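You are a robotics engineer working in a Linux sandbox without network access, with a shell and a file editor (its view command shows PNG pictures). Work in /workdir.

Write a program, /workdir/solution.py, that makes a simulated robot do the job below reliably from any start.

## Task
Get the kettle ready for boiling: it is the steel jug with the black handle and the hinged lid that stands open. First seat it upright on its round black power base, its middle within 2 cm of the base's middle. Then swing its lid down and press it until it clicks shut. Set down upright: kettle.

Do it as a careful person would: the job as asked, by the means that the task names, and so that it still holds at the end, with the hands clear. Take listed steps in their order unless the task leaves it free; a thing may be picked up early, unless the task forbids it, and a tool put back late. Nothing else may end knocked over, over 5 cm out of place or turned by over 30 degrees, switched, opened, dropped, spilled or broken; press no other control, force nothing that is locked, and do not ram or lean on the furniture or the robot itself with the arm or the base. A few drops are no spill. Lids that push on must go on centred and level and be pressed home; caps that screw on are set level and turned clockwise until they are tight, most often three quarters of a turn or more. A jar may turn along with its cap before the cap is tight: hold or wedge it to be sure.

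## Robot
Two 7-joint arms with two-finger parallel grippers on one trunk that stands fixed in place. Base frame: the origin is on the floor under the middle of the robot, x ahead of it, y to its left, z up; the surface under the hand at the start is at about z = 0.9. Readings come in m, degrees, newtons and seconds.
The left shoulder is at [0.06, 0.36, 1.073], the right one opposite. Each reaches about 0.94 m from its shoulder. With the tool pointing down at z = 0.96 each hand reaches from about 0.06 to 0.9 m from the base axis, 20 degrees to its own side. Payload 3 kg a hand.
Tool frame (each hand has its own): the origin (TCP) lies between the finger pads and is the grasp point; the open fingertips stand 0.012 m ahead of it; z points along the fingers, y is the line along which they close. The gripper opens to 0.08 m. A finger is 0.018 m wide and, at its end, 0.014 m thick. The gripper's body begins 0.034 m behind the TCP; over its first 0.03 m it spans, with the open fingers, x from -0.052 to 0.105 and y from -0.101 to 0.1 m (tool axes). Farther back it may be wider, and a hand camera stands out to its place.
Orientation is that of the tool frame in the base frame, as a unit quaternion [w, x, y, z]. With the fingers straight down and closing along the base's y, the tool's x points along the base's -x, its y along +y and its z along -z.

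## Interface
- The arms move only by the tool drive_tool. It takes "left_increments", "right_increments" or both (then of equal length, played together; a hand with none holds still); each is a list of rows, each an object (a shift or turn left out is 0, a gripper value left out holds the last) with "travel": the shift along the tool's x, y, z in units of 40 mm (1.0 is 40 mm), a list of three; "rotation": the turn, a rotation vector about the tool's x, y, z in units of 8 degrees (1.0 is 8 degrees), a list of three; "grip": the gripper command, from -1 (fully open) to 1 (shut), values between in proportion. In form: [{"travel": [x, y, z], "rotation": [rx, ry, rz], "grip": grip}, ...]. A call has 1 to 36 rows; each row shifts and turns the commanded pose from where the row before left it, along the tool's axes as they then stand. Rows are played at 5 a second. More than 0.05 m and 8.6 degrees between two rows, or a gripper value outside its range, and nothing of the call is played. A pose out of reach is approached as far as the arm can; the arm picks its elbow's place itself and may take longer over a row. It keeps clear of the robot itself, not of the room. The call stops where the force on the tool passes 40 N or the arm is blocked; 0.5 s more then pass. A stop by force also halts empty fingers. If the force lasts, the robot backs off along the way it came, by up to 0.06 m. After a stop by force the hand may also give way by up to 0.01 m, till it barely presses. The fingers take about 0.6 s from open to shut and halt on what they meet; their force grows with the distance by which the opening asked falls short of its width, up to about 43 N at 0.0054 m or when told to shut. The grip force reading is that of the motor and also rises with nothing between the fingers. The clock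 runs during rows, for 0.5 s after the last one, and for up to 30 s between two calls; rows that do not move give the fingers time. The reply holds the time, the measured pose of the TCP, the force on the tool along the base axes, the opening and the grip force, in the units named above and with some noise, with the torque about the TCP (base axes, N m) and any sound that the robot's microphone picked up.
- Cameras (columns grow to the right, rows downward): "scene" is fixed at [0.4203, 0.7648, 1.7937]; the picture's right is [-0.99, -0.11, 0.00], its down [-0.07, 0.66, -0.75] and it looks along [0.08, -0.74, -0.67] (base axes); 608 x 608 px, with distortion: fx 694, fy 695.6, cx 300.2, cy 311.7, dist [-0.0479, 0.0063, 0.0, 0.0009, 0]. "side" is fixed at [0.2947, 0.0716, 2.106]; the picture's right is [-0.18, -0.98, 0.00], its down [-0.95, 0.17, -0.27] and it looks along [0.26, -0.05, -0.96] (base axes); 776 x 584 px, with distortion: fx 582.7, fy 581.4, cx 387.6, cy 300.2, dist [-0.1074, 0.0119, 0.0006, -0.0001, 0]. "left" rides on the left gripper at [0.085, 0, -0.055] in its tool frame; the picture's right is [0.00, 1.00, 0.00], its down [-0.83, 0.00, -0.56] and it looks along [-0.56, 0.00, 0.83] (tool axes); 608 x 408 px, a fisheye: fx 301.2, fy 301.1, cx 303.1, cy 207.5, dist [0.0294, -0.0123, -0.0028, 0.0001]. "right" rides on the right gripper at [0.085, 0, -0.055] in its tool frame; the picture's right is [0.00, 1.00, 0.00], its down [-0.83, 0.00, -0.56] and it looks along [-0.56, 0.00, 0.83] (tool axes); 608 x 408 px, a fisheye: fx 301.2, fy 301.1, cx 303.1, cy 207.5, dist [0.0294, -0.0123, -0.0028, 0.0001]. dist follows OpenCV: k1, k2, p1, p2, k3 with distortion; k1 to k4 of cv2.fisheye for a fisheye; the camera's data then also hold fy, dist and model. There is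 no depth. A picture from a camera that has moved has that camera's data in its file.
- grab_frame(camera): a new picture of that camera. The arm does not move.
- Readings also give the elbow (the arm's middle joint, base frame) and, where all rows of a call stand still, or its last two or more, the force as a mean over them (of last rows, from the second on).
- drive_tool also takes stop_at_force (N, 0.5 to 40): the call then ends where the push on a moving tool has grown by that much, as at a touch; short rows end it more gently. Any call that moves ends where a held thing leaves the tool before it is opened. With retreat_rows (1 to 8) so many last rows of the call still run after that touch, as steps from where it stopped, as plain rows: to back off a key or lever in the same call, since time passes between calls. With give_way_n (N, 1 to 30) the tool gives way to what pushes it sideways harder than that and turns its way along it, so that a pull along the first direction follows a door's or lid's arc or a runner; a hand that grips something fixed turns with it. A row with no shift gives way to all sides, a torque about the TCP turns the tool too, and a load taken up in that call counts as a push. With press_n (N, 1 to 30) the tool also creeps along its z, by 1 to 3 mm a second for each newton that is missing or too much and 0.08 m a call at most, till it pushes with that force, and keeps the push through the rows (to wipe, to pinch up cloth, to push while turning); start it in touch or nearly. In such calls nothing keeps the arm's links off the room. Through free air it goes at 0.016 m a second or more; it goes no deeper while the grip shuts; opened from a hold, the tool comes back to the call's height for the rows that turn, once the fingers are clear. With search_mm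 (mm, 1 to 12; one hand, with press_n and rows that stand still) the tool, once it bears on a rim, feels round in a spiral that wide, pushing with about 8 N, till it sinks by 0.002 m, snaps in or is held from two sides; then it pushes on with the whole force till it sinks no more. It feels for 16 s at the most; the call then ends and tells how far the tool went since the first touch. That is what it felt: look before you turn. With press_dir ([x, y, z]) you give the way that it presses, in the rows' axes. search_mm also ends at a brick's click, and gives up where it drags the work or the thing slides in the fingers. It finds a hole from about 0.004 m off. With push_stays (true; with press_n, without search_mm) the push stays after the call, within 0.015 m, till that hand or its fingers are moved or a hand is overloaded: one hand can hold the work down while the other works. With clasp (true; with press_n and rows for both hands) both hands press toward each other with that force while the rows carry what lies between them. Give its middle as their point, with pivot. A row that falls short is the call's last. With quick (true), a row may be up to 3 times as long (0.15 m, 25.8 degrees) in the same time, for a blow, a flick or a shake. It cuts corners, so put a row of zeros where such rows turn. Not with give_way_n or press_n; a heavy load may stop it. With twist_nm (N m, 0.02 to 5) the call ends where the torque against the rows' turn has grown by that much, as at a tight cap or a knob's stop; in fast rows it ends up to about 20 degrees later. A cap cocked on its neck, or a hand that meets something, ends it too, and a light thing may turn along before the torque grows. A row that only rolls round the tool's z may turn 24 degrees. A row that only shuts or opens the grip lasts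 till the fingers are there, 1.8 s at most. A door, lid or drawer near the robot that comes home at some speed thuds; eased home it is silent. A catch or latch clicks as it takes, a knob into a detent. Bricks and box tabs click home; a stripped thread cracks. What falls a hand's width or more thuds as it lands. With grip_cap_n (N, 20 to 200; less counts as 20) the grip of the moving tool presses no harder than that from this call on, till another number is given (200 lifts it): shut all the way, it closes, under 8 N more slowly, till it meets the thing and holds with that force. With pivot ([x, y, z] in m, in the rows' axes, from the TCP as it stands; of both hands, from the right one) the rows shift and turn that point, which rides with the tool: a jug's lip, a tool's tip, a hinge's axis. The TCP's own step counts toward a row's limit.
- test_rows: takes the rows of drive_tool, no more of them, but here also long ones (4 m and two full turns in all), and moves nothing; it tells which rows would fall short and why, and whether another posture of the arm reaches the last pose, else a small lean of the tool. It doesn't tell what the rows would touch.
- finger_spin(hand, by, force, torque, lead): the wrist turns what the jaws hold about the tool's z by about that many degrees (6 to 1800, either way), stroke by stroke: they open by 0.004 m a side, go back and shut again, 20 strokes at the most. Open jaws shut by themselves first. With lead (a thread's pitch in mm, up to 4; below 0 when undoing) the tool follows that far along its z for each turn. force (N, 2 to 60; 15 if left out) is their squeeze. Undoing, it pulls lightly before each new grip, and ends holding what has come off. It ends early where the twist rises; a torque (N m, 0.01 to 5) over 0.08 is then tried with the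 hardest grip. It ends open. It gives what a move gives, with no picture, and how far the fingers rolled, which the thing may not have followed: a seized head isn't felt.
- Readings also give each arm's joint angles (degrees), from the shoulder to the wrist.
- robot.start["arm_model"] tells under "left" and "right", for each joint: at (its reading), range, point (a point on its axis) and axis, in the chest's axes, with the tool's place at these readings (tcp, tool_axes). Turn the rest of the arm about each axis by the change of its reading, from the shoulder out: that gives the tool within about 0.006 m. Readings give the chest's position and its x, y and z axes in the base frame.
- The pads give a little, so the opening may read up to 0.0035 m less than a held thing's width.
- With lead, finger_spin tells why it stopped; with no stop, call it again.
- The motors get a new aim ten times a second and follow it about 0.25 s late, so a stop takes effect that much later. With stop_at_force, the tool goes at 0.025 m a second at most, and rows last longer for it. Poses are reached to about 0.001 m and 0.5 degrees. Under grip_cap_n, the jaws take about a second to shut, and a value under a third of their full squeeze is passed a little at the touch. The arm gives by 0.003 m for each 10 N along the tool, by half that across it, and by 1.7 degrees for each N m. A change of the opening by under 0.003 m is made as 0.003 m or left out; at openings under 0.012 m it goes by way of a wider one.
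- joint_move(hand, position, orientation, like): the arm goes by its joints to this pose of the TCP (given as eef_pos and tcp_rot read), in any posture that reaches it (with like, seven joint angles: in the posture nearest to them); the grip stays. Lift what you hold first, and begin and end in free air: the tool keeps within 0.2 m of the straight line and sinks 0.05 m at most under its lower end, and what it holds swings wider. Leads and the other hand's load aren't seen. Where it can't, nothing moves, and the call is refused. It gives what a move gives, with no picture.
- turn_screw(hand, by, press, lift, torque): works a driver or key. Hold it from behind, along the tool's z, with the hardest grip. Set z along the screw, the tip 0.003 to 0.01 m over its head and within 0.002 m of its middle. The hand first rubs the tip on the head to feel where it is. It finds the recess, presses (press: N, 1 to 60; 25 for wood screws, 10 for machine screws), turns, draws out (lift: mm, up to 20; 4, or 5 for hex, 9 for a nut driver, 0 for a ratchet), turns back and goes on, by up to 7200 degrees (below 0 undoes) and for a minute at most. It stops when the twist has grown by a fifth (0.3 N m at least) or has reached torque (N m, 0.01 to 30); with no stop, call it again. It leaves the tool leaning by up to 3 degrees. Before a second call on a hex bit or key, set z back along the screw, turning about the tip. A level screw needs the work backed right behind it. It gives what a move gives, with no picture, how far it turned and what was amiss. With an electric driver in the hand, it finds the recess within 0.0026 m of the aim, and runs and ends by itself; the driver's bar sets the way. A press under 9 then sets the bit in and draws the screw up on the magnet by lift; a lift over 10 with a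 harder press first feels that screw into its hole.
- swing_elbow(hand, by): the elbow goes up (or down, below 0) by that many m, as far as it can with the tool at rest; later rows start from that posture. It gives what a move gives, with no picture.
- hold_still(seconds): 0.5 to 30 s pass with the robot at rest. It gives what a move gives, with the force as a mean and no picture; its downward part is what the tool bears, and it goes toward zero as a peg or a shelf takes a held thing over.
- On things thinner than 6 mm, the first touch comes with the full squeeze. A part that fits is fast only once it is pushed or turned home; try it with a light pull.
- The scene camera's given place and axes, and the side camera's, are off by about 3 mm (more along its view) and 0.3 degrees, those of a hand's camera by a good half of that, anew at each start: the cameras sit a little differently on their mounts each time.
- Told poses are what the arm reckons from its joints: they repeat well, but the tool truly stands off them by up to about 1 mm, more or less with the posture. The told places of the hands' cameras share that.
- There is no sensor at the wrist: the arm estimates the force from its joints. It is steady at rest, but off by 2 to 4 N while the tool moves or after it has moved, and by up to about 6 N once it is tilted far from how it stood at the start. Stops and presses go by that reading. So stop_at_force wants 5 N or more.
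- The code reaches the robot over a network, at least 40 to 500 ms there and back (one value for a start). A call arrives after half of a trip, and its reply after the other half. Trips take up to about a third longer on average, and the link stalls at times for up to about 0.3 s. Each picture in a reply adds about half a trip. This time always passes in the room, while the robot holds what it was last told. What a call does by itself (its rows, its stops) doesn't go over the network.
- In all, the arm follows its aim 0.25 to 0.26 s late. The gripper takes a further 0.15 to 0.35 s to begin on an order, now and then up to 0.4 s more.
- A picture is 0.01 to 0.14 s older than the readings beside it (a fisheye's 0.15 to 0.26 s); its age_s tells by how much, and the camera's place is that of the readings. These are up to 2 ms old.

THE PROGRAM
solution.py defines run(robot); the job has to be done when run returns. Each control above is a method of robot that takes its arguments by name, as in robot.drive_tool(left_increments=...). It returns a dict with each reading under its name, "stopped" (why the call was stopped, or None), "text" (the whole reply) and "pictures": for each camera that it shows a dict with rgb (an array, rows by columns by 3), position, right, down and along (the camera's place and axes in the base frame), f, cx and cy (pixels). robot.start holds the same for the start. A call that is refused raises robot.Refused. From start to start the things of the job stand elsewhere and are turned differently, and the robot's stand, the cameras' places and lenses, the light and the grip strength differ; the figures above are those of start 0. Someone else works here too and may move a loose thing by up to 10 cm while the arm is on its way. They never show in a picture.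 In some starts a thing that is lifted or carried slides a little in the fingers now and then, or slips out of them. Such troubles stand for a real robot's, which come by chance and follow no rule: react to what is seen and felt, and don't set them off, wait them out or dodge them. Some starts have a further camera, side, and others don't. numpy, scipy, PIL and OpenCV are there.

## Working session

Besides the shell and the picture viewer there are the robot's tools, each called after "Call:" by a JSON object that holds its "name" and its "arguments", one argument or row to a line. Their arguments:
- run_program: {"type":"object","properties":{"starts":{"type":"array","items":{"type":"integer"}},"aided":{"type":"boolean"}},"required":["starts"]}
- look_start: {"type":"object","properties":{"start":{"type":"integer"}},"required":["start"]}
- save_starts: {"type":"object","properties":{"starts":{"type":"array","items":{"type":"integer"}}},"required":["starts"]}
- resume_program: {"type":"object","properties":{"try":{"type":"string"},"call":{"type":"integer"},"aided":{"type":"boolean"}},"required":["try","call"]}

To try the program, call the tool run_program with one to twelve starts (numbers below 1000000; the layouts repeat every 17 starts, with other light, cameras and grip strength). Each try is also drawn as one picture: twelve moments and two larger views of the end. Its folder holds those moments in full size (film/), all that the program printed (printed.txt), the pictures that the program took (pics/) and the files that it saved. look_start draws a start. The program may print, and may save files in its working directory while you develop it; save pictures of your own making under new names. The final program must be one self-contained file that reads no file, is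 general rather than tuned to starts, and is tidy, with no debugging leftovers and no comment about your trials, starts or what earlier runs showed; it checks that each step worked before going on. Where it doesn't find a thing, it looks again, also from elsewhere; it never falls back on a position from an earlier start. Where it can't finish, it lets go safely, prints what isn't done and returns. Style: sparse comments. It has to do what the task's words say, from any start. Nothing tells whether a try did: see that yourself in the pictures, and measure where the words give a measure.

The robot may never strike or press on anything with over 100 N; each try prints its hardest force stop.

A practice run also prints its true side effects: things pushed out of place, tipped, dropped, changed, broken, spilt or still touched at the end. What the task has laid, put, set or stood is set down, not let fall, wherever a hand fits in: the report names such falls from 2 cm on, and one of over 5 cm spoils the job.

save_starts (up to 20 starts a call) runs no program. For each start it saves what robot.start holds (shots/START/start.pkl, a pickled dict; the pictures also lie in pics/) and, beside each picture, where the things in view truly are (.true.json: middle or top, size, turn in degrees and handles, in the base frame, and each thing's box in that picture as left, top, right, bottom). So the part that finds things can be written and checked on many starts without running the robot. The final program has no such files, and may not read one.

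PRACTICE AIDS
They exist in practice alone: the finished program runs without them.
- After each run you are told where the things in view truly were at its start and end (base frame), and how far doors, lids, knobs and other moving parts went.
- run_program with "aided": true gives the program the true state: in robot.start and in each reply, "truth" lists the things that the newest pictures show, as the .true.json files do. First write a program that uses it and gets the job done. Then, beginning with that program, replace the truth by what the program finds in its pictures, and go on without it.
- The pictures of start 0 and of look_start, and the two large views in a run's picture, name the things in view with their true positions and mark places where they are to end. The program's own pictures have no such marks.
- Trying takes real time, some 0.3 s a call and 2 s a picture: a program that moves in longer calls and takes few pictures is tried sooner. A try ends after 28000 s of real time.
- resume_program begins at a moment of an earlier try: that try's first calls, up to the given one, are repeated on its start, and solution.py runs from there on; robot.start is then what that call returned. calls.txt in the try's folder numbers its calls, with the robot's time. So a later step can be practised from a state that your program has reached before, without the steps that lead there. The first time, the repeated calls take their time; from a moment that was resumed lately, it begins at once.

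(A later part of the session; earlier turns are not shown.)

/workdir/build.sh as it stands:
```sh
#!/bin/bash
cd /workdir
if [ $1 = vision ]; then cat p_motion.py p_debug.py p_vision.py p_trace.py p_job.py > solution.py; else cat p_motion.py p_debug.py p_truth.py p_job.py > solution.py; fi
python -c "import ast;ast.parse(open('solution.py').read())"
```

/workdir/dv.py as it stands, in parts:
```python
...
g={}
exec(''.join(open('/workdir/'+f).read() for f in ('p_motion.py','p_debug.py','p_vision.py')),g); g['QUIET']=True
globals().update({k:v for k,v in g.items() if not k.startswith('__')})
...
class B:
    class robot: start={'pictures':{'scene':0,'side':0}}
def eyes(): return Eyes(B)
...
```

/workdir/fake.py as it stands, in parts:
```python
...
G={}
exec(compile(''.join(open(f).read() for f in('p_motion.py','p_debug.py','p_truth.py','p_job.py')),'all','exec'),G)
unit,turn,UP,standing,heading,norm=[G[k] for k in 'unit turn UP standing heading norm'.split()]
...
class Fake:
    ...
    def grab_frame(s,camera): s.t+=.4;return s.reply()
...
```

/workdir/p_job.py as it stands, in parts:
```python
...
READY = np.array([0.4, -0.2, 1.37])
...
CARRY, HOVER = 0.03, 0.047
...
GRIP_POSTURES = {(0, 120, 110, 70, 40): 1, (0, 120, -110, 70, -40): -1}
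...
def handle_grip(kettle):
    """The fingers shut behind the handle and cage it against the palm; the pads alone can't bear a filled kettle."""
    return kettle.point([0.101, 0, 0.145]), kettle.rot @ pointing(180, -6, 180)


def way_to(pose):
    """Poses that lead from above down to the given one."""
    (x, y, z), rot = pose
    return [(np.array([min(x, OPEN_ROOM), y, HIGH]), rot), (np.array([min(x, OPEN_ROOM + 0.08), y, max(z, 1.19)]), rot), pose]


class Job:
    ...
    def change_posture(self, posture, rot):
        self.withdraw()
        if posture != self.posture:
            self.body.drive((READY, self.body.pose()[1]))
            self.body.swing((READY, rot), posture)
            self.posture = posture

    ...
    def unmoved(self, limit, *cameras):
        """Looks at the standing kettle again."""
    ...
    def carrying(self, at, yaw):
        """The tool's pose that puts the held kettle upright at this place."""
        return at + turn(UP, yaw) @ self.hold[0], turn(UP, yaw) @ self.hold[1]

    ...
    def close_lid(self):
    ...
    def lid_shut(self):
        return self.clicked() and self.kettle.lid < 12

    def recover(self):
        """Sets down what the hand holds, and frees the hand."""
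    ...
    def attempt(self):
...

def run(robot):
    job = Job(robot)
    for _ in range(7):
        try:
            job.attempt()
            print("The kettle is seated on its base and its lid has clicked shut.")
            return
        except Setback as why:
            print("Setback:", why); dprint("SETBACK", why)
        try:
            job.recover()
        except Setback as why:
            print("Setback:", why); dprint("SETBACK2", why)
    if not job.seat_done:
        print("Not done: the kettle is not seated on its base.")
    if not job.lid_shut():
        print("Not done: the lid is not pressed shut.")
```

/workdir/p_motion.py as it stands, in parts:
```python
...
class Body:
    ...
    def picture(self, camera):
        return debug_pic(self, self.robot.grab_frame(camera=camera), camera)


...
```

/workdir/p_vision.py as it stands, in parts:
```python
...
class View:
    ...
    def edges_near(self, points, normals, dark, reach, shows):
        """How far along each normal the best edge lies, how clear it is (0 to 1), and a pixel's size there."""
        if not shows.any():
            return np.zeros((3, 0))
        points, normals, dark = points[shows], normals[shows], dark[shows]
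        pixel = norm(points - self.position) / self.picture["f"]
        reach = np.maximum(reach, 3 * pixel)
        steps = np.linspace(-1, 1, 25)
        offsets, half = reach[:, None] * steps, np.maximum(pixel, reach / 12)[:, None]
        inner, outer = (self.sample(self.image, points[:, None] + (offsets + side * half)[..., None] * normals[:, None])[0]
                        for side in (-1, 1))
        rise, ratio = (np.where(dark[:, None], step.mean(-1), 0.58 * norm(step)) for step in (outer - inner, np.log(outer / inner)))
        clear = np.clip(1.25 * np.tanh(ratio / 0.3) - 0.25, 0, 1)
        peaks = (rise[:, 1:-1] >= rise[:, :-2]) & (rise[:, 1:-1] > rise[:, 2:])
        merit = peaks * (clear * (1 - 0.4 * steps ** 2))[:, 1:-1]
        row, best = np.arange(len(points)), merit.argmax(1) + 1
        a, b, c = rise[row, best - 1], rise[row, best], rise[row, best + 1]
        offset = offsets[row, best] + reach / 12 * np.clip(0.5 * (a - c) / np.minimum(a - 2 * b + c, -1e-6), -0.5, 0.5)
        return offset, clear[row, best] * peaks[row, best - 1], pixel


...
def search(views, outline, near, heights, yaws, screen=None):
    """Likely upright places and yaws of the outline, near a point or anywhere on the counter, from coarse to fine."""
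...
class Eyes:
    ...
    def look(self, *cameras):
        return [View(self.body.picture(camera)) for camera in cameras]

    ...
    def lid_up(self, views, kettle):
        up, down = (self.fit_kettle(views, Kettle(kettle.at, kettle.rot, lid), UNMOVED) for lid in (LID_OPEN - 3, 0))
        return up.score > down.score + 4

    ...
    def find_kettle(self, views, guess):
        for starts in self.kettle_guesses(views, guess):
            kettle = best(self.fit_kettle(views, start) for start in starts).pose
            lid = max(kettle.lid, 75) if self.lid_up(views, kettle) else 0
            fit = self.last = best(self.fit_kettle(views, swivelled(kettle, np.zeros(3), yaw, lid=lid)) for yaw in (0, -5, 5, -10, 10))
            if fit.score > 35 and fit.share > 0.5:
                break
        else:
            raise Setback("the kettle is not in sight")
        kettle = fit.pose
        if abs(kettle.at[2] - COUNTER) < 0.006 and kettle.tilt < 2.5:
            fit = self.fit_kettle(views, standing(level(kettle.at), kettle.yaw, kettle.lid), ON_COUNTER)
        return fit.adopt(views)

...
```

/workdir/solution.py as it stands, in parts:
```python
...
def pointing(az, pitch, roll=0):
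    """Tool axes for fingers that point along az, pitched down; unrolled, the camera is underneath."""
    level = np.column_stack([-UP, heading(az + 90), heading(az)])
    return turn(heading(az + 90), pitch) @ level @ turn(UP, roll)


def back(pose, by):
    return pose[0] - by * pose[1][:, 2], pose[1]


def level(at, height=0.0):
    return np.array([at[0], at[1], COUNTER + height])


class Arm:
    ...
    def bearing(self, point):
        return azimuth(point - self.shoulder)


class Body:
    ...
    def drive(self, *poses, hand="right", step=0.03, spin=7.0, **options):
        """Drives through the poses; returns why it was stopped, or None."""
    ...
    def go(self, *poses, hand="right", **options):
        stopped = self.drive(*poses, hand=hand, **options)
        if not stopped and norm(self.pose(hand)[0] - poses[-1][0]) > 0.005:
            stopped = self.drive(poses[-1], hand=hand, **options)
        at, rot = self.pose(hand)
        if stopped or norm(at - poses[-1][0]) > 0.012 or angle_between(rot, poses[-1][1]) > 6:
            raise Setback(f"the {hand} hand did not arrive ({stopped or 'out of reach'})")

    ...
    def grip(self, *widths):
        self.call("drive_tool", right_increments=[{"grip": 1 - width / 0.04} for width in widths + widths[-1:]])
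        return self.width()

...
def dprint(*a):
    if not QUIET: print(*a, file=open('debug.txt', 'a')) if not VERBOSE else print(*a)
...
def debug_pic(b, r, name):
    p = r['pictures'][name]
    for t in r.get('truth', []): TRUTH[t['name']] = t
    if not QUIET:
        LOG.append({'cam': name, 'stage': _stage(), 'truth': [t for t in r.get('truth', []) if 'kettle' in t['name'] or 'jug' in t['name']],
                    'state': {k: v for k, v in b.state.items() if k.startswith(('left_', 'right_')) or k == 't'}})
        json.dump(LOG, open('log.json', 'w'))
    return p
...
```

```bash
cd /workdir && python - <<'E'
s=open('p_job.py').read(); a=s.index('def run(robot):')
s=s[:a]+'''def run(robot):
    job = Job(robot)
    for _ in range(7):
        try:
            job.recover()
            job.attempt()
            print("The kettle is seated on its base and its lid has clicked shut.")
            return
        except Setback as why:
            print("Setback:", why)
            dprint("SETBACK", why)
    with suppress(Setback):
        job.recover()
    if not job.seat_done:
        print("Not done: the kettle is not seated on its base.")
    if not job.lid_shut():
        print("Not done: the lid is not pressed shut.")
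'''
open('p_job.py','w').write(s)
E
cat > final.py <<'E'
import re
head='''"""Seats the kettle on its power base, then swings its lid down and presses it shut.

Kettle and base are found by fitting their outlines to the edges in all pictures.
The right hand does the work while the left hand's camera watches.
"""
'''
m,v,j=[open(f).read().strip('\n')+'\n' for f in ('p_motion.py','p_vision.py','p_job.py')]
s=head+m+'\n\n'+v+'\n\n'+j
s=s.replace('debug_pic(self, self.robot.grab_frame(camera=camera), camera)','self.robot.grab_frame(camera=camera)["pictures"][camera]')
s=re.sub(r'(?m)^ *(debug_call|debug_move|dprint)\(.*\n','',s)
s=s.replace('self.last = ','')
assert not re.search('debug|dprint|self\.last',s)
compile(s,'solution.py','exec')
open('solution.py','w').write(s)
E
python final.py; wc solution.py; python -m pyflakes solution.py 2>&1 | head; awk 'length>130{print FILENAME": "FNR": "length}' solution.py; python - <<'E'
import ast,re
s=open('/workdir/solution.py').read(); t=ast.parse(s)
names=[n.name for n in ast.walk(t) if isinstance(n,(ast.FunctionDef,ast.ClassDef))]+[x.id for n in t.body if isinstance(n,ast.Assign) for tg in n.targets for x in ast.walk(tg) if isinstance(x,ast.Name)]
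print('unused',[n for n in names if len(re.findall(r'\b'+n+r'\b',s))<2])
print('attrs',[a for a in set(re.findall(r'self\.(\w+)',s)) if len(re.findall(r'\.'+a+r'\b',s))<2 and a not in names])
E
sed -n '/^class Eyes/,$p' solution.py
```

```text
  832  4497 37814 solution.py
python3.13: No module named pyflakes
solution.py: 254: 132
solution.py: 794: 141
unused ['run']
attrs []
class Eyes:
    def __init__(self, body):
        self.body = body
        self.fixed = [camera for camera in ("scene", "side") if camera in body.robot.start["pictures"]]
        self.base_lies = standing(COUNTER * UP, 0)

    def look(self, *cameras):
        return [View(self.body.picture(camera)) for camera in cameras]

    def fit_kettle(self, views, start, slack=ANYHOW):
        # On the base, the foot's lower edge is sunk in the dish.
        return Fit(views, start, lambda pose: kettle_outline(pose.lid, not 0.01 < start.at[2] - COUNTER < 0.03), slack)

    def lid_up(self, views, kettle):
        up, down = (self.fit_kettle(views, Kettle(kettle.at, kettle.rot, lid), UNMOVED) for lid in (LID_OPEN - 3, 0))
        return up.score > down.score + 4

    def kettle_guesses(self, views, guess):
        if guess:
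            yield [guess]
        for near in [guess.at, None] if guess else [None]:
            for lid in (LID_OPEN, 0):
                places = search(views, kettle_outline(lid), near, [COUNTER, COUNTER + 0.02], np.arange(0, 360, 20))
                yield [standing(at, yaw, lid) for at, yaw in places]

    def find_kettle(self, views, guess):
        for starts in self.kettle_guesses(views, guess):
            kettle = best(self.fit_kettle(views, start) for start in starts).pose
            lid = max(kettle.lid, 75) if self.lid_up(views, kettle) else 0
            fit = best(self.fit_kettle(views, swivelled(kettle, np.zeros(3), yaw, lid=lid)) for yaw in (0, -5, 5, -10, 10))
            if fit.score > 35 and fit.share > 0.5:
                break
        else:
            raise Setback("the kettle is not in sight")
        kettle = fit.pose
        if abs(kettle.at[2] - COUNTER) < 0.006 and kettle.tilt < 2.5:
            fit = self.fit_kettle(views, standing(level(kettle.at), kettle.yaw, kettle.lid), ON_COUNTER)
        return fit.adopt(views)

    def find_held(self, views, guess):
        bar = np.array([0.123, 0, 0.147])
        fit = best(self.fit_kettle(views, swivelled(guess, bar, yaw)) for yaw in (0, -6, 6, -12, 12, -19, 19, -26, 26))
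        fit = best(self.fit_kettle(views, swivelled(fit.pose, bar, 0, pitch)) for pitch in (0, -4, 4))
        if fit.score < 20 or fit.share < 0.45 or norm(fit.pose.point(bar) - guess.point(bar)) > 0.03:
            raise Setback("the kettle is not in the hand as it should be")
        return fit.adopt(views)

    def find_base(self, views, guess, kettle):
        outline = base_outline()

        def fit_at(at, slack=SLID):
            start = Kettle([at[0], at[1], self.base_lies.at[2]], self.base_lies.rot)
            return Fit(views, start, lambda pose: outline, slack, kettle)

        def under_kettle(at, within):
            return norm((at - kettle.at)[:2]) < within and kettle.at[2] > COUNTER + 0.007

        for near in [None] if guess is None else [guess, None]:
            fit = best(fit_at(at) for at, _ in search(views, outline, near, [COUNTER], [0], kettle))
            if near is not None:
                stayed = fit_at(near)
                fit = stayed if stayed.score > fit.score - 3 else fit
            covered = under_kettle(fit.pose.at, 0.06)
            if not covered and fit.score > 20 and fit.share > 0.4:
                # It may lie tilted on its cord, which can be told only while much of it shows.
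                fit = fit_at(fit.pose.at, LYING)
                self.base_lies = fit.pose
            # Under or behind the kettle, only a strip of its rim shows, if any.
            expected = covered or (near is not None and norm(level(fit.pose.at) - near) < 0.01)
            if fit.score > (3 if expected else 12) and fit.share > (0.3 if expected else 0.4):
                return level(fit.pose.point(SEAT * UP))
            if near is not None and under_kettle(near, 0.02):
                return near
        raise Setback("the base is not in sight")


HIGH = 1.32
READY = np.array([0.4, -0.2, 1.37])
# Beyond this x the hand stays low, under any wall cabinet.
OPEN_ROOM = 0.44
# Heights of the held kettle's foot over the counter.
CARRY, HOVER = 0.03, 0.047
# Postures are joints 3 to 7. For the grip, the wrist bends to the left (1) or right (-1) of the forearm.
GRIP_POSTURES = {(0, 120, 110, 70, 40): 1, (0, 120, -110, 70, -40): -1}
PUSH_POSTURE = (0, 110, -45, 30, -135)


def handle_grip(kettle):
    """The fingers shut behind the handle and cage it against the palm; the pads alone can't bear a filled kettle."""
    return kettle.point([0.101, 0, 0.145]), kettle.rot @ pointing(180, -6, 180)


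def way_to(pose):
    """Poses that lead from above down to the given one."""
    (x, y, z), rot = pose
    return [(np.array([min(x, OPEN_ROOM), y, HIGH]), rot), (np.array([min(x, OPEN_ROOM + 0.08), y, max(z, 1.19)]), rot), pose]


class Job:
    def __init__(self, robot):
        self.body = Body(robot)
        self.eyes = Eyes(self.body)
        self.arm = self.body.arms["right"]
        self.kettle = self.base = self.posture = self.views = None
        self.hold = self.free_spot = None
        self.empty = self.deeper = 0.0
        self.seatings = 0
        self.way_out = []
        self.seat_done = False

    def watch(self, target, clearance):
        """Turns the left hand's camera on the target, out of the right arm's way."""
        at = np.array([np.clip(target[0] - 0.2, 0.3, 0.43), np.clip(target[1] + clearance, 0.18, 0.7), 1.35])
        sight = target + 0.1 * UP - at
        pitch = np.degrees(np.arctan2(-sight[2], norm(sight[:2]))) + 34
        self.body.go((at, pointing(np.clip(azimuth(sight), -80, 20), min(90, pitch))), hand="left")

    def withdraw(self):
        way, self.way_out = self.way_out, []
        if way:
            self.body.go(*way)

    def change_posture(self, posture, rot):
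        self.withdraw()
        if posture != self.posture:
            self.body.drive((READY, self.body.pose()[1]))
            self.body.swing((READY, rot), posture)
            self.posture = posture

    def survey(self):
        for lookout in (None, (0.65, 0.2), (0.75, -0.2), (0.6, 0.45)):
            try:
                if lookout:
                    self.body.drive((READY, self.body.pose()[1]))
                    self.watch(level(lookout), 0.15)
                views = self.eyes.look("right", "left", *self.eyes.fixed)
                self.kettle = self.eyes.find_kettle(views, self.kettle)
                self.base = self.eyes.find_base(views, self.base, self.kettle)
                return
            except Setback as why:
                failure = why
        raise failure

    def unmoved(self, limit, *cameras):
        """Looks at the standing kettle again."""
        before = self.kettle
        self.views = self.eyes.look("right", "left", *cameras)
        self.kettle = self.eyes.find_kettle(self.views, before)
        if max(norm(self.kettle.point(p) - before.point(p)) for p in ([0, 0, 0], [0.12, 0, 0.15])) > limit:
            raise Setback("the kettle is not where it was")
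        return self.kettle

    def off_centre(self):
        return max(norm((self.kettle.point(z * UP) - self.base)[:2]) for z in (0, 0.1))

    def seated(self, within=None):
        """A cord that lies across the base raises and tilts the kettle a little."""
        within = within or (0.02 if self.clicked() or self.seatings > 1 else 0.016)
        return self.off_centre() < within and self.kettle.tilt < 11 and 0.007 < self.kettle.at[2] - COUNTER < 0.033

    def in_hand(self, kettle):
        at, rot = self.body.pose()
        return kettle.rot.T @ (at - kettle.at), kettle.rot.T @ rot

    def carrying(self, at, yaw):
        """The tool's pose that puts the held kettle upright at this place."""
        return at + turn(UP, yaw) @ self.hold[0], turn(UP, yaw) @ self.hold[1]

    def carried(self):
        at, rot = self.body.pose()
        rot = rot @ self.hold[1].T
        return Kettle(at - rot @ self.hold[0], rot, self.kettle.lid)

    def move_held(self, place, height, yaw):
        """Short legs keep the height true while the arm gives under the load."""
        kettle = self.carried()
        shift, swing = level(place, height) - kettle.at, wrap(yaw - kettle.yaw)
        for part in np.linspace(0, 1, int(norm(shift) / 0.15) + 2)[1:]:
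            self.body.go(self.carrying(kettle.at + part * shift, kettle.yaw + part * swing), step=0.013, spin=3)

    def load(self):
        return self.empty - self.body.force()[2]

    def see_held(self, *cameras):
        self.views = self.eyes.look("right", "left", *cameras)
        self.kettle = self.eyes.find_held(self.views, self.carried())
        self.hold = self.in_hand(self.kettle)

    def check_hold(self, *cameras):
        if self.load() < 5:
            raise Setback("the kettle does not hang in the fingers")
        self.see_held(*cameras)

    def see_base(self):
        self.base = self.eyes.find_base(self.views, self.base, self.kettle)

    def easy_yaw(self, at, bend):
        return self.arm.bearing(at) + 180 + GRIP_POSTURES[self.posture] * bend

    def take(self):
        body = self.body
        self.watch(self.kettle.at, 0.25)
        pose = handle_grip(self.kettle)
        margins = {p: self.arm.solve([pose, back(pose, 0.05)], p)[1].min() for p in GRIP_POSTURES}
        posture = max(margins, key=margins.get)
        if margins[posture] < -10:
            raise Setback("the handle is out of reach")
        if posture != self.posture or not self.way_out:
            self.change_posture(posture, pointing(self.arm.bearing(READY) + 60 * GRIP_POSTURES[posture], 0, 180))
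            body.grip(0.08)
            body.go(way_to(back(pose, 0.11))[0])
            way = way_to(back(handle_grip(self.unmoved(0.03)), 0.11))
            self.way_out = way[::-1]
            body.go(*way[1:])
        body.go(back(handle_grip(self.unmoved(0.03)), 0.065), step=0.015)
        pose = handle_grip(self.unmoved(0.015))
        body.drive(back(pose, 0.05), back(pose, -self.deeper), step=0.01, stop_at_force=12)
        self.empty = body.force()[2]
        self.hold, self.free_spot = self.in_hand(self.kettle), self.kettle.at
        if norm(handle_grip(self.unmoved(0.02))[0] - body.pose()[0]) > 0.012:
            raise Setback("the handle is not between the fingers")
        if body.grip(0.034, 0.028, 0.022, 0.016, 0) > 0.008:
            self.deeper = 0.004
            raise Setback("the fingers did not shut round the handle")
        body.go(self.carrying(self.kettle.at + CARRY * UP, self.kettle.yaw), step=0.005)
        self.check_hold()

    def carry(self):
        """Brings the kettle, low and along the front of the counter, to just short of the base."""
        start = level(self.kettle.at)
        corner = level([np.clip(start[0], 0.53, 0.58), self.base[1] + 0.02])
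        path = np.vstack([np.linspace(start, corner, 40), np.linspace(corner, self.base, 40)])
        end = np.argmax(norm(path - self.base) < 0.21)
        if end:
            self.move_held(start, CARRY, self.kettle.yaw)
            for at in [corner, path[end]] if end > 40 else [path[end]]:
                self.move_held(at, CARRY, self.easy_yaw(at, 50))
                self.free_spot = at

    def lower(self, floor):
        """Lowers the kettle till whatever is under it bears it."""
        at, rot = self.body.pose()
        self.body.drive((at - UP * (self.carried().at[2] - floor + 0.006), rot), step=0.002, stop_at_force=8)
        for _ in range(10):
            if self.load() < 2.5:
                return
            at, rot = self.body.pose()
            self.body.drive((at - 0.002 * UP, rot))
        raise Setback("nothing takes the kettle's weight")

    def seat(self):
        body = self.body
        self.watch(self.base, 0.36)
        self.check_hold(*self.eyes.fixed)
        # The hand may hide the base from here; it is looked for again from above it.
        with suppress(Setback):
            self.see_base()
        self.seatings += 1
        for within in (0.009, 0.012, 0.015):
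            for _ in range(3):
                yaw = self.easy_yaw(self.base, 30)
                self.move_held(self.kettle.at, HOVER, self.kettle.yaw)
                self.move_held(self.base, HOVER, yaw)
                self.check_hold(*self.eyes.fixed)
                self.see_base()
                if self.off_centre() < 0.012:
                    break
            body.go(self.carrying(level(self.base, 0.038), yaw), step=0.004, spin=2)
            self.lower(COUNTER + SEAT)
            self.see_held(*self.eyes.fixed)
            self.see_base()
            if self.seated(within):
                return

    def let_go(self):
        self.kettle, self.hold = self.carried(), None
        self.body.grip(0.08)
        way = way_to(back(self.body.pose(), 0.09))
        self.way_out = way[::-1]
        self.body.go(way[-1], step=0.012)

    def confirm_seat(self):
        self.seat_done = False
        self.unmoved(0.05, *self.eyes.fixed)
        self.see_base()
        if not self.seated():
            raise Setback("the kettle does not sit in the middle of its base")
        self.seat_done = True

    def push_pose(self, angle, gap, spot=KNOB):
        """The shut fingertips stand the gap off a spot of the lid, with the lid at this angle."""
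        tool = pointing(self.arm.bearing(self.kettle.at) - 18, 35, 180)
        hinge, lid = self.kettle.lid_frame(angle)
        corner = np.abs(lid[:, 2] @ tool[:, :2]) @ [0.009, 0.008]
        return hinge + lid @ spot + lid[:, 2] * (gap + corner) - 0.012 * tool[:, 2], tool

    def clicked(self, since=0):
        return "click" in self.body.heard[since:]

    def press_spot(self):
        """The knob, or if that is too far, the spot within reach that is farthest from the hinge."""
        spots = [KNOB] + [np.array([-lever, side, 0.012]) for lever in (0.075, 0.06, 0.045) for side in (0.035, -0.035)]
        margins = self.arm.solve([self.push_pose(0, 0.015, spot) for spot in spots], PUSH_POSTURE)[1]
        return spots[np.argmax(np.minimum(margins, 2))]

    def close_lid(self):
        body = self.body
        self.change_posture(PUSH_POSTURE, pointing(self.arm.bearing(READY) - 25, 40, 180))
        body.grip(0)
        way = way_to(self.push_pose(LID_OPEN, 0.07))
        self.way_out = way[::-1]
        body.go(*way)
        self.unmoved(0.03)
        since, spot = len(body.heard), self.press_spot()
        body.go(self.push_pose(LID_OPEN, 0.015), step=0.01)
        arc = [self.push_pose(angle, 0.002) for angle in np.arange(LID_OPEN, 15 if spot is KNOB else 50, -4)]
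        self.way_out.insert(0, back(self.push_pose(0, 0.01, spot), 0.07))
        body.drive(*arc, step=0.005)
        if self.eyes.lid_up(self.eyes.look("right", "left"), self.kettle):
            raise Setback("the lid did not come down")
        self.kettle.lid = 0
        body.go(self.push_pose(0, 0.012, spot), step=0.006)
        for force in (12, 22, 30, 37):
            # The arm gives under the push, so the aim lies well below the lid.
            body.drive(self.push_pose(0, -0.01 - 0.0008 * force, spot), step=0.0015, stop_at_force=force)
            body.force()
            if self.clicked(since):
                break
            body.drive(self.push_pose(0, 0.008, spot), step=0.004)
        self.withdraw()

    def lid_shut(self):
        return self.clicked() and self.kettle.lid < 12

    def recover(self):
        """Sets down what the hand holds, and frees the hand."""
        if self.hold is not None:
            if self.load() > 5:
                kettle = self.carried()
                if 0.012 < norm((kettle.at - self.base)[:2]) < 0.18:
                    self.body.drive(*[self.carrying(level(at, HOVER), kettle.yaw) for at in (kettle.at, self.free_spot)], step=0.012, spin=3)
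                self.lower(COUNTER)
            self.let_go()
        self.withdraw()

    def attempt(self):
        self.survey()
        self.seat_done = self.seated()
        if not self.seat_done:
            if self.kettle.tilt > 15:
                raise Setback("the kettle does not stand upright")
            self.take()
            self.carry()
            self.seat()
            self.let_go()
            self.confirm_seat()
        if not self.lid_shut():
            self.close_lid()
            self.confirm_seat()
        if not self.lid_shut():
            raise Setback("the lid has not clicked shut")


def run(robot):
    job = Job(robot)
    for _ in range(7):
        try:
            job.recover()
            job.attempt()
            print("The kettle is seated on its base and its lid has clicked shut.")
            return
        except Setback as why:
            print("Setback:", why)
    with suppress(Setback):
        job.recover()
    if not job.seat_done:
        print("Not done: the kettle is not seated on its base.")
    if not job.lid_shut():
        print("Not done: the lid is not pressed shut.")/workdir/final.py:13: SyntaxWarning: invalid escape sequence '\.'
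  assert not re.search('debug|dprint|self\.last',s)
```

```bash
cd /workdir && python - <<'E'
def sub(f,a,b):
    s=open(f).read(); assert s.count(a)==1,(f,a,s.count(a)); open(f,'w').write(s.replace(a,b))
J='p_job.py'; V='p_vision.py'
sub(J,'''        if posture != self.posture or not self.way_out:
            self.change_posture(posture, pointing(self.arm.bearing(READY) + 60 * GRIP_POSTURES[posture], 0, 180))
            body.grip(0.08)
            body.go(way_to(back(pose, 0.11))[0])
            way = way_to(back(handle_grip(self.unmoved(0.03)), 0.11))
            self.way_out = way[::-1]
            body.go(*way[1:])
''','''        self.change_posture(posture, pointing(self.arm.bearing(READY) + 60 * GRIP_POSTURES[posture], 0, 180))
        body.grip(0.08)
        body.go(way_to(back(pose, 0.11))[0])
        way = way_to(back(handle_grip(self.unmoved(0.03)), 0.11))
        self.way_out = way[::-1]
        body.go(*way[1:])
''')
sub(J,'''    def close_lid(self):
        body = self.body
''','''    def close_lid(self):
        body, was_up = self.body, self.kettle.lid > 30
''')
sub(J,'        if self.eyes.lid_up(self.eyes.look("right", "left"), self.kettle):','        if was_up and self.eyes.lid_up(self.eyes.look("right", "left"), self.kettle):')
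sub(J,'''                    self.body.drive(*[self.carrying(level(at, HOVER), kettle.yaw) for at in (kettle.at, self.free_spot)], step=0.012, spin=3)
''','''                    aside = [self.carrying(level(at, HOVER), kettle.yaw) for at in (kettle.at, self.free_spot)]
                    self.body.drive(*aside, step=0.012, spin=3)
''')
sub(V,'''        rise, ratio = (np.where(dark[:, None], step.mean(-1), 0.58 * norm(step)) for step in (outer - inner, np.log(outer / inner)))
''','''        rise, ratio = (np.where(dark[:, None], step.mean(-1), 0.58 * norm(step))
                       for step in (outer - inner, np.log(outer / inner)))
''')
sub('final.py',"re.search('debug","re.search(r'debug")
E
./build.sh truth && timeout 500 python fake.py 0 24 | cut -c1-200; python final.py; cp solution.py bak/final1.py
```

```text
0 0 K[0.45 0.13] B[ 0.87 -0.16] t=101 lid=0 OK {'wall': (0.028, 'close_lid<attempt', 93)}
1 1 K[0.6  0.01] B[ 0.89 -0.2 ] t=98 lid=0 OK {}
2 2 K[0.58 0.14] B[ 0.76 -0.29] t=99 lid=0 OK {}
3 3 K[0.68 0.32] B[ 0.6  -0.23] t=101 lid=0 OK {'jug': (-0.047, 'take<attempt', 24), 'kjug': (0.01, 'move_held<carry', 34)}
4 4 K[0.59 0.17] B[ 0.94 -0.16] t=105 lid=0 OK {}
5 5 K[ 0.49 -0.22] B[ 0.82 -0.11] t=97 lid=0 OK {}
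6 6 K[0.48 0.12] B[ 0.83 -0.2 ] t=101 lid=0 OK {}
7 7 K[0.45 0.18] B[ 0.82 -0.09] t=100 lid=0 OK {}
8 8 K[ 0.49 -0.03] B[ 0.69 -0.28] t=91 lid=0 OK {}
9 9 K[0.53 0.11] B[ 0.67 -0.09] t=89 lid=0 OK {}
10 10 K[0.71 0.3 ] B[ 0.82 -0.08] t=103 lid=0 OK {'jug': (0.001, 'move_held<carry', 31)}
11 11 K[0.56 0.23] B[ 0.73 -0.24] t=99 lid=0 OK {'jug': (0.019, 'move_held<carry', 31), 'kjug': (0.015, 'move_held<carry', 34)}
12 12 K[0.57 0.37] B[ 0.73 -0.27] t=105 lid=0 OK {'post': (0.043, 'change_posture<close_lid', 74)}
13 13 K[ 0.51 -0.23] B[ 0.81 -0.29] t=98 lid=0 OK {'wall': (0.01, 'let_go<attempt', 57)}
14 14 K[0.59 0.18] B[ 0.86 -0.08] t=99 lid=0 OK {}
15 15 K[0.51 0.11] B[ 0.84 -0.18] t=100 lid=0 OK {}
16 16 K[ 0.44 -0.14] B[ 0.82 -0.25] t=97 lid=0 OK {'wall': (0.029, 'close_lid<attempt', 90)}
0 17 K[0.52 0.13] B[ 0.83 -0.17] t=100 lid=0 OK {}
1 18 K[0.63 0.07] B[ 0.83 -0.27] t=100 lid=0 OK {}
2 19 K[0.5  0.12] B[ 0.76 -0.28] t=101 lid=0 OK {}
3 20 K[0.61 0.35] B[ 0.65 -0.2 ] t=101 lid=0 OK {}
4 21 K[0.64 0.18] B[ 0.95 -0.16] t=106 lid=0 OK {}
5 22 K[ 0.54 -0.12] B[ 0.85 -0.11] t=96 lid=0 OK {}
6 23 K[0.47 0.15] B[ 0.83 -0.14] t=100 lid=0 OK {}
```

Call:
{"name": "run_program", "arguments": {
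  "starts": [5100,6801,8502,10203,11904,13605,15306,17007,18708]
}}

```text
start 5100: the program ran to its end; ended at 119 s after 82 calls; force stops 0; side effects: none; picture: runs/016_start5100/film.png
truly, at the start (base frame, m): kettle middle [0.49, 0.149, 0.998], turned -90.0 degrees; kettle base middle [0.868, -0.157, 0.911], turned -132.0 degrees; kettle lid middle [0.491, 0.128, 1.156], turned to 82.0 degrees (shut 0.0, open 82.0); snaps glass middle [0.802, 0.301, 1.509], turned -90.0 degrees; snaps glass middle [0.804, 0.371, 1.509], turned -87.0 degrees; snaps glass middle [0.801, 0.233, 1.509], turned -84.0 degrees; snaps glass middle [0.799, 0.44, 1.509], turned -98.0 degrees; snaps glass middle [0.804, 0.158, 1.509], turned -104.0 degrees; snaps glass middle [0.8, 0.09, 1.509], turned -92.0 degrees; vacuum jug stopper middle [0.8, 0.205, 1.128], turned -90.0 degrees
truly, at the end (base frame, m): kettle middle [0.845, -0.179, 1.014], turned -136.0 degrees; kettle base middle [0.868, -0.157, 0.911], turned -132.0 degrees; kettle lid middle [0.865, -0.161, 1.115], turned to -0.0 degrees (shut 0.0, open 82.0); snaps glass middle [0.801, 0.233, 1.509], turned -84.0 degrees; snaps glass middle [0.804, 0.158, 1.509], turned -104.0 degrees; snaps glass middle [0.802, 0.301, 1.509], turned -90.0 degrees; snaps glass middle [0.8, 0.09, 1.509], turned -92.0 degrees; vacuum jug stopper middle [0.8, 0.205, 1.128], turned -90.0 degrees; snaps glass middle [0.804, 0.371, 1.509], turned -87.0 degrees
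truly, parts that move: kettle lid turns from 0 (shut) to 82 (open) degrees: 82 at the start, -0 to 82 on the way, -0 at the end; kettle switch turns from 0 (shut) to 14 (open) degrees: 0 at the start, 0 to 0 on the way, 0 at the end; dishwasher dial turns from 0 (shut) to 120 (open) degrees: 0 at the start, 0 to 0 on the way, 0 at the end; right corkscrew wing turns from 0 (shut) to 130 (open) degrees: -0 at the start, -0 to -0 on the way, -0 at the end; corkscrew frame slides from 0 (shut) to 30 (open) mm: -0 at the start, -0 to -0 on the way, -0 at the end; left corkscrew wing turns from 0 (shut) to 130 (open) degrees: -0 at the start, -0 to -0 on the way, -0 at the end; tap spout turns from -50 (shut) to 50 (open) degrees: 0 at the start, 0 to 0 on the way, 0 at the end; hot tap turns from 0 (shut) to 90 (open) degrees: 0 at the start, 0 to 0 on the way, 0 at the end
The kettle is seated on its base and its lid has clicked shut.

start 6801: the program ran to its end; ended at 127 s after 79 calls; force stops 0; side effects: none; picture: runs/016_start6801/film.png
truly, at the start (base frame, m): kettle middle [0.702, -0.013, 0.998], turned -90.0 degrees; kettle base middle [0.833, -0.274, 0.911], turned 117.0 degrees; kettle lid middle [0.703, -0.034, 1.156], turned to 82.0 degrees (shut 0.0, open 82.0); last sliding hook middle [0.997, -0.31, 1.317], slid to 0.0 (shut -0.025, open 0.025); corkscrew middle [0.987, -0.31, 1.206], turned -90.0 degrees; seventh sliding hook middle [0.997, -0.22, 1.317], slid to 0.0 (shut -0.025, open 0.025); left corkscrew wing middle [0.987, -0.288, 1.168], turned to -0.0 degrees (shut 0.0, open 130.0); corkscrew frame middle [0.987, -0.31, 1.166], slid to -0.0 (shut 0.0, open 0.03); right corkscrew wing middle [0.987, -0.332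, 1.168], turned to -0.0 degrees (shut 0.0, open 130.0); sixth sliding hook middle [0.997, -0.13, 1.317], slid to 0.0 (shut -0.025, open 0.025)
truly, at the end (base frame, m): kettle middle [0.807, -0.293, 1.014], turned -144.0 degrees; kettle base middle [0.833, -0.274, 0.911], turned 117.0 degrees; kettle lid middle [0.83, -0.277, 1.115], turned to -0.0 degrees (shut 0.0, open 82.0)
truly, parts that move: kettle lid turns from 0 (shut) to 82 (open) degrees: 82 at the start, -0 to 82 on the way, -0 at the end; last sliding hook slides from -25 (shut) to 25 (open) mm: 0 at the start, 0 to 0 on the way, 0 at the end; seventh sliding hook slides from -25 (shut) to 25 (open) mm: 0 at the start, 0 to 0 on the way, 0 at the end; left corkscrew wing turns from 0 (shut) to 130 (open) degrees: -0 at the start, -0 to -0 on the way, -0 at the end; corkscrew frame slides from 0 (shut) to 30 (open) mm: -0 at the start, -0 to -0 on the way, -0 at the end; right corkscrew wing turns from 0 (shut) to 130 (open) degrees: -0 at the start, -0 to -0 on the way, -0 at the end; sixth sliding hook slides from -25 (shut) to 25 (open) mm: 0 at the start, 0 to 0 on the way, 0 at the end; kettle switch turns from 0 (shut) to 14 (open) degrees: 0 at the start, 0 to 0 on the way, 0 at the end
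The kettle is seated on its base and its lid has clicked shut.

start 8502: the program ran to its end; ended at 97 s after 77 calls; force stops 0; side effects: none; picture: runs/016_start8502/film.png
truly, at the start (base frame, m): kettle middle [0.581, 0.048, 0.998], turned -90.0 degrees; kettle base middle [0.756, -0.286, 0.911], turned -124.0 degrees; kettle lid middle [0.582, 0.026, 1.156], turned to 82.0 degrees (shut 0.0, open 82.0); glass cupboard door middle [0.67, 0.216, 1.764], turned to 0.0 degrees (shut 0.0, open 100.0)
truly, at the end (base frame, m): kettle middle [0.73, -0.305, 1.014], turned -144.0 degrees; kettle base middle [0.756, -0.286, 0.911], turned -124.0 degrees; kettle lid middle [0.753, -0.289, 1.115], turned to -0.0 degrees (shut 0.0, open 82.0); vacuum jug stopper middle [0.8, 0.155, 1.128], turned -90.0 degrees
truly, parts that move: kettle lid turns from 0 (shut) to 82 (open) degrees: 82 at the start, -0 to 82 on the way, -0 at the end; glass cupboard door turns from 0 (shut) to 100 (open) degrees: 0 at the start, 0 to 0 on the way, 0 at the end; kettle switch turns from 0 (shut) to 14 (open) degrees: 0 at the start, 0 to 0 on the way, 0 at the end; left corkscrew wing turns from 0 (shut) to 130 (open) degrees: -0 at the start, -0 to -0 on the way, -0 at the end; corkscrew frame slides from 0 (shut) to 30 (open) mm: -0 at the start, -0 to -0 on the way, -0 at the end; right corkscrew wing turns from 0 (shut) to 130 (open) degrees: -0 at the start, -0 to -0 on the way, -0 at the end; dishwasher dial turns from 0 (shut) to 120 (open) degrees: 0 at the start, 0 to 0 on the way, 0 at the end; sixth sliding hook slides from -25 (shut) to 25 (open) mm: 0 at the start, 0 to 0 on the way, 0 at the end
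The kettle is seated on its base and its lid has clicked shut.

start 10203: the program ran to its end; ended at 116 s after 78 calls; force stops 0; side effects: none; picture: runs/016_start10203/film.png
truly, at the start (base frame, m): kettle middle [0.621, 0.252, 0.998], turned -90.0 degrees; kettle base middle [0.614, -0.233, 0.911], turned 154.0 degrees; kettle lid middle [0.622, 0.23, 1.156], turned to 82.0 degrees (shut 0.0, open 82.0)
truly, at the end (base frame, m): kettle middle [0.59, -0.257, 1.014], turned -137.0 degrees; kettle base middle [0.614, -0.233, 0.911], turned 154.0 degrees; kettle lid middle [0.611, -0.238, 1.115], turned to -0.0 degrees (shut 0.0, open 82.0); kettle switch middle [0.507, -0.202, 0.938], turned to 0.0 degrees (shut 0.0, open 14.0)
truly, parts that move: kettle lid turns from 0 (shut) to 82 (open) degrees: 82 at the start, -0 to 82 on the way, -0 at the end; kettle switch turns from 0 (shut) to 14 (open) degrees: 0 at the start, 0 to 0 on the way, 0 at the end; left corkscrew wing turns from 0 (shut) to 130 (open) degrees: -0 at the start, -0 to -0 on the way, -0 at the end; corkscrew frame slides from 0 (shut) to 30 (open) mm: -0 at the start, -0 to -0 on the way, -0 at the end; last sliding hook slides from -25 (shut) to 25 (open) mm: 0 at the start, 0 to 0 on the way, 0 at the end; tap spout turns from -50 (shut) to 50 (open) degrees: 0 at the start, 0 to 0 on the way, 0 at the end; right corkscrew wing turns from 0 (shut) to 130 (open) degrees: -0 at the start, -0 to -0 on the way, -0 at the end; fifth sliding hook slides from -25 (shut) to 25 (open) mm: 0 at the start, 0 to 0 on the way, 0 at the end
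The kettle is seated on its base and its lid has clicked shut.

start 11904: the program ran to its end; ended at 112 s after 80 calls; force stops 0; side effects: none; picture: runs/016_start11904/film.png
truly, at the start (base frame, m): kettle middle [0.621, 0.232, 0.998], turned -90.0 degrees; kettle base middle [0.951, -0.149, 0.911], turned 19.0 degrees; kettle lid middle [0.622, 0.21, 1.156], turned to 82.0 degrees (shut 0.0, open 82.0); kettle switch middle [0.524, 0.208, 0.922], turned to 0.0 degrees (shut 0.0, open 14.0); snaps glass middle [0.853, 0.321, 1.509], turned -87.0 degrees; vacuum jug stopper middle [0.85, 0.155, 1.128], turned -90.0 degrees
truly, at the end (base frame, m): kettle middle [0.928, -0.17, 1.014], turned -139.0 degrees; kettle base middle [0.951, -0.149, 0.911], turned 19.0 degrees; kettle lid middle [0.949, -0.151, 1.115], turned to -0.0 degrees (shut 0.0, open 82.0)
truly, parts that move: kettle lid turns from 0 (shut) to 82 (open) degrees: 82 at the start, -0 to 82 on the way, -0 at the end; kettle switch turns from 0 (shut) to 14 (open) degrees: 0 at the start, 0 to 0 on the way, 0 at the end; left corkscrew wing turns from 0 (shut) to 130 (open) degrees: -0 at the start, -0 to -0 on the way, -0 at the end; corkscrew frame slides from 0 (shut) to 30 (open) mm: -0 at the start, -0 to -0 on the way, -0 at the end; right corkscrew wing turns from 0 (shut) to 130 (open) degrees: -0 at the start, -0 to -0 on the way, -0 at the end; tap spout turns from -50 (shut) to 50 (open) degrees: 0 at the start, 0 to 0 on the way, 0 at the end; last sliding hook slides from -25 (shut) to 25 (open) mm: 0 at the start, 0 to 0 on the way, 0 at the end; seventh sliding hook slides from -25 (shut) to 25 (open) mm: 0 at the start, 0 to 0 on the way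, 0 at the end
The kettle is seated on its base and its lid has clicked shut.

start 13605: the program ran to its end; ended at 127 s after 81 calls; force stops 0; side effects: none; picture: runs/016_start13605/film.png
truly, at the start (base frame, m): kettle middle [0.463, -0.17, 0.998], turned -90.0 degrees; kettle base middle [0.851, -0.107, 0.911], turned -144.0 degrees; kettle lid middle [0.464, -0.192, 1.156], turned to 82.0 degrees (shut 0.0, open 82.0); snaps glass middle [0.8, -0.01, 1.509], turned -92.0 degrees; vacuum jug stopper middle [0.8, 0.105, 1.128], turned -90.0 degrees; last sliding hook middle [0.947, -0.31, 1.317], slid to 0.0 (shut -0.025, open 0.025)
truly, at the end (base frame, m): kettle middle [0.829, -0.133, 1.014], turned -133.0 degrees; kettle base middle [0.851, -0.107, 0.911], turned -144.0 degrees; kettle lid middle [0.848, -0.112, 1.115], turned to -0.0 degrees (shut 0.0, open 82.0)
truly, parts that move: kettle lid turns from 0 (shut) to 82 (open) degrees: 82 at the start, -0 to 82 on the way, -0 at the end; last sliding hook slides from -25 (shut) to 25 (open) mm: 0 at the start, 0 to 0 on the way, 0 at the end; kettle switch turns from 0 (shut) to 14 (open) degrees: 0 at the start, 0 to 0 on the way, 0 at the end; dishwasher dial turns from 0 (shut) to 120 (open) degrees: 0 at the start, 0 to 0 on the way, 0 at the end; left corkscrew wing turns from 0 (shut) to 130 (open) degrees: -0 at the start, -0 to -0 on the way, -0 at the end; corkscrew frame slides from 0 (shut) to 30 (open) mm: -0 at the start, -0 to -0 on the way, -0 at the end; right corkscrew wing turns from 0 (shut) to 130 (open) degrees: -0 at the start, -0 to -0 on the way, -0 at the end; seventh sliding hook slides from -25 (shut) to 25 (open) mm: 0 at the start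, 0 to 0 on the way, 0 at the end
The kettle is seated on its base and its lid has clicked shut.

start 15306: the program ran to its end; ended at 150 s after 83 calls; force stops 0; side effects: none; picture: runs/016_start15306/film.png
truly, at the start (base frame, m): kettle middle [0.402, 0.093, 0.998], turned -90.0 degrees; kettle base middle [0.847, -0.173, 0.911], turned -92.0 degrees; kettle lid middle [0.403, 0.071, 1.156], turned to 82.0 degrees (shut 0.0, open 82.0); snaps glass middle [0.752, 0.201, 1.509], turned -90.0 degrees; snaps glass middle [0.753, 0.271, 1.509], turned -87.0 degrees; snaps glass middle [0.751, 0.133, 1.509], turned -84.0 degrees; snaps glass middle [0.749, 0.34, 1.509], turned -98.0 degrees; snaps glass middle [0.75, -0.01, 1.509], turned -92.0 degrees; snaps glass middle [0.754, 0.058, 1.509], turned -104.0 degrees; glass cupboard door middle [0.62, 0.166, 1.764], turned to 0.0 degrees (shut 0.0, open 100.0); beer glass middle [0.849, 0.166, 1.529], turned -93.0 degrees; beer glass middle [0.853, 0.249, 1.529], turned -88.0 degrees; vacuum jug stopper middle [0.75, 0.105, 1.128], turned -90.0 degrees; beer glass middle [0.851, 0.334, 1.529], turned -89.0 degrees
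truly, at the end (base frame, m): kettle middle [0.821, -0.202, 1.017], turned -138.0 degrees; kettle base middle [0.847, -0.173, 0.911], turned -92.0 degrees; kettle lid middle [0.835, -0.188, 1.12], turned to -0.0 degrees (shut 0.0, open 82.0); snaps glass middle [0.752, 0.201, 1.509], turned -90.0 degrees; snaps glass middle [0.751, 0.133, 1.509], turned -84.0 degrees; snaps glass middle [0.753, 0.271, 1.509], turned -87.0 degrees; snaps glass middle [0.754, 0.058, 1.509], turned -104.0 degrees; snaps glass middle [0.749, 0.34, 1.509], turned -98.0 degrees; vacuum jug stopper middle [0.75, 0.105, 1.128], turned -90.0 degrees; snaps glass middle [0.75, -0.01, 1.509], turned -92.0 degrees
truly, parts that move: kettle lid turns from 0 (shut) to 82 (open) degrees: 82 at the start, -0 to 82 on the way, -0 at the end; glass cupboard door turns from 0 (shut) to 100 (open) degrees: 0 at the start, 0 to 0 on the way, 0 at the end; kettle switch turns from 0 (shut) to 14 (open) degrees: 0 at the start, 0 to 0 on the way, -0 at the end; dishwasher dial turns from 0 (shut) to 120 (open) degrees: 0 at the start, 0 to 0 on the way, 0 at the end; left corkscrew wing turns from 0 (shut) to 130 (open) degrees: -0 at the start, -0 to -0 on the way, -0 at the end; corkscrew frame slides from 0 (shut) to 30 (open) mm: -0 at the start, -0 to -0 on the way, -0 at the end; right corkscrew wing turns from 0 (shut) to 130 (open) degrees: -0 at the start, -0 to -0 on the way, -0 at the end; seventh sliding hook slides from -25 (shut) to 25 (open) mm: 0 at the start, 0 to 0 on the way, 0 at the end
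The kettle is seated on its base and its lid has clicked shut.

start 17007: the program ran to its end; ended at 133 s after 79 calls; force stops 0; side effects: none; picture: runs/016_start17007/film.png
truly, at the start (base frame, m): kettle middle [0.522, 0.219, 0.998], turned -90.0 degrees; kettle base middle [0.813, -0.07, 0.911], turned 90.0 degrees; kettle lid middle [0.523, 0.198, 1.156], turned to 82.0 degrees (shut 0.0, open 82.0); snaps glass middle [0.802, 0.301, 1.509], turned -90.0 degrees; snaps glass middle [0.8, 0.09, 1.509], turned -92.0 degrees; snaps glass middle [0.801, 0.233, 1.509], turned -84.0 degrees; snaps glass middle [0.804, 0.158, 1.509], turned -104.0 degrees
truly, at the end (base frame, m): kettle middle [0.793, -0.091, 1.014], turned -129.0 degrees; kettle base middle [0.813, -0.07, 0.911], turned 90.0 degrees; kettle lid middle [0.811, -0.07, 1.115], turned to -0.0 degrees (shut 0.0, open 82.0); snaps glass middle [0.802, 0.301, 1.509], turned -90.0 degrees; snaps glass middle [0.801, 0.233, 1.509], turned -84.0 degrees; snaps glass middle [0.804, 0.158, 1.509], turned -104.0 degrees; vacuum jug stopper middle [0.8, 0.205, 1.128], turned -90.0 degrees
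truly, parts that move: kettle lid turns from 0 (shut) to 82 (open) degrees: 82 at the start, -0 to 82 on the way, -0 at the end; kettle switch turns from 0 (shut) to 14 (open) degrees: 0 at the start, 0 to 0 on the way, 0 at the end; dishwasher dial turns from 0 (shut) to 120 (open) degrees: 0 at the start, 0 to 0 on the way, 0 at the end; left corkscrew wing turns from 0 (shut) to 130 (open) degrees: -0 at the start, -0 to -0 on the way, -0 at the end; corkscrew frame slides from 0 (shut) to 30 (open) mm: -0 at the start, -0 to -0 on the way, -0 at the end; right corkscrew wing turns from 0 (shut) to 130 (open) degrees: -0 at the start, -0 to -0 on the way, -0 at the end; seventh sliding hook slides from -25 (shut) to 25 (open) mm: 0 at the start, 0 to 0 on the way, 0 at the end; last sliding hook slides from -25 (shut) to 25 (open) mm: 0 at the start, 0 to 0 on the way, 0 at the end
The kettle is seated on its base and its lid has clicked shut.

start 18708: the program ran to its end; ended at 158 s after 95 calls; force stops 0; side effects: none; picture: runs/016_start18708/film.png
truly, at the start (base frame, m): kettle middle [0.443, -0.013, 0.998], turned -90.0 degrees; kettle base middle [0.725, -0.298, 0.911], turned 27.0 degrees; kettle lid middle [0.444, -0.035, 1.156], turned to 82.0 degrees (shut 0.0, open 82.0); vacuum jug stopper middle [0.8, 0.105, 1.128], turned -90.0 degrees; last sliding hook middle [0.947, -0.31, 1.317], slid to 0.0 (shut -0.025, open 0.025); corkscrew middle [0.937, -0.31, 1.206], turned -90.0 degrees; seventh sliding hook middle [0.947, -0.22, 1.317], slid to 0.0 (shut -0.025, open 0.025); left corkscrew wing middle [0.937, -0.288, 1.168], turned to -0.0 degrees (shut 0.0, open 130.0); corkscrew frame middle [0.937, -0.31,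 1.166], slid to -0.0 (shut 0.0, open 0.03); right corkscrew wing middle [0.937, -0.332, 1.168], turned to -0.0 degrees (shut 0.0, open 130.0); glass cupboard door middle [0.67, 0.166, 1.764], turned to 0.0 degrees (shut 0.0, open 100.0)
truly, at the end (base frame, m): kettle middle [0.714, -0.309, 1.02], turned -142.0 degrees; kettle base middle [0.744, -0.296, 0.911], turned 37.0 degrees; kettle lid middle [0.734, -0.285, 1.12], turned to -0.0 degrees (shut 0.0, open 82.0); vacuum jug stopper middle [0.8, 0.105, 1.128], turned -90.0 degrees; kettle switch middle [0.637, -0.254, 0.938], turned to 0.0 degrees (shut 0.0, open 14.0)
truly, parts that move: kettle lid turns from 0 (shut) to 82 (open) degrees: 82 at the start, -0 to 82 on the way, -0 at the end; last sliding hook slides from -25 (shut) to 25 (open) mm: 0 at the start, 0 to 0 on the way, 0 at the end; seventh sliding hook slides from -25 (shut) to 25 (open) mm: 0 at the start, 0 to 0 on the way, 0 at the end; left corkscrew wing turns from 0 (shut) to 130 (open) degrees: -0 at the start, -0 to -0 on the way, -0 at the end; corkscrew frame slides from 0 (shut) to 30 (open) mm: -0 at the start, -0 to -0 on the way, -0 at the end; right corkscrew wing turns from 0 (shut) to 130 (open) degrees: -0 at the start, -0 to -0 on the way, -0 at the end; glass cupboard door turns from 0 (shut) to 100 (open) degrees: 0 at the start, 0 to 0 on the way, 0 at the end; kettle switch turns from 0 (shut) to 14 (open) degrees: 0 at the start, 0 to 0 on the way, 0 at the end
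The kettle is seated on its base and its lid has clicked shut.
```

```bash
cd /workdir; python - <<'E'
import numpy as np
R={5100:(.845,-.179,-136,.868,-.157),6801:(.807,-.293,-144,.833,-.274),8502:(.73,-.305,-144,.756,-.286),10203:(.59,-.257,-137,.614,-.233),11904:(.928,-.17,-139,.951,-.149),13605:(.829,-.133,-133,.851,-.107),15306:(.821,-.202,-138,.847,-.173),17007:(.793,-.091,-129,.813,-.07),18708:(.714,-.309,-142,.744,-.296)}
for s,(x,y,a,bx,by) in R.items(): a=np.radians(a); print(s,round(1000*np.hypot(x-.0312*np.cos(a)-bx,y-.0312*np.sin(a)-by),1),end=' | ')
E
```

```text
5100 0.6 | 6801 1.0 | 8502 1.0 | 10203 3.0 | 11904 0.8 | 13605 3.3 | 15306 8.6 | 17007 3.3 | 18708 8.2 | 
```

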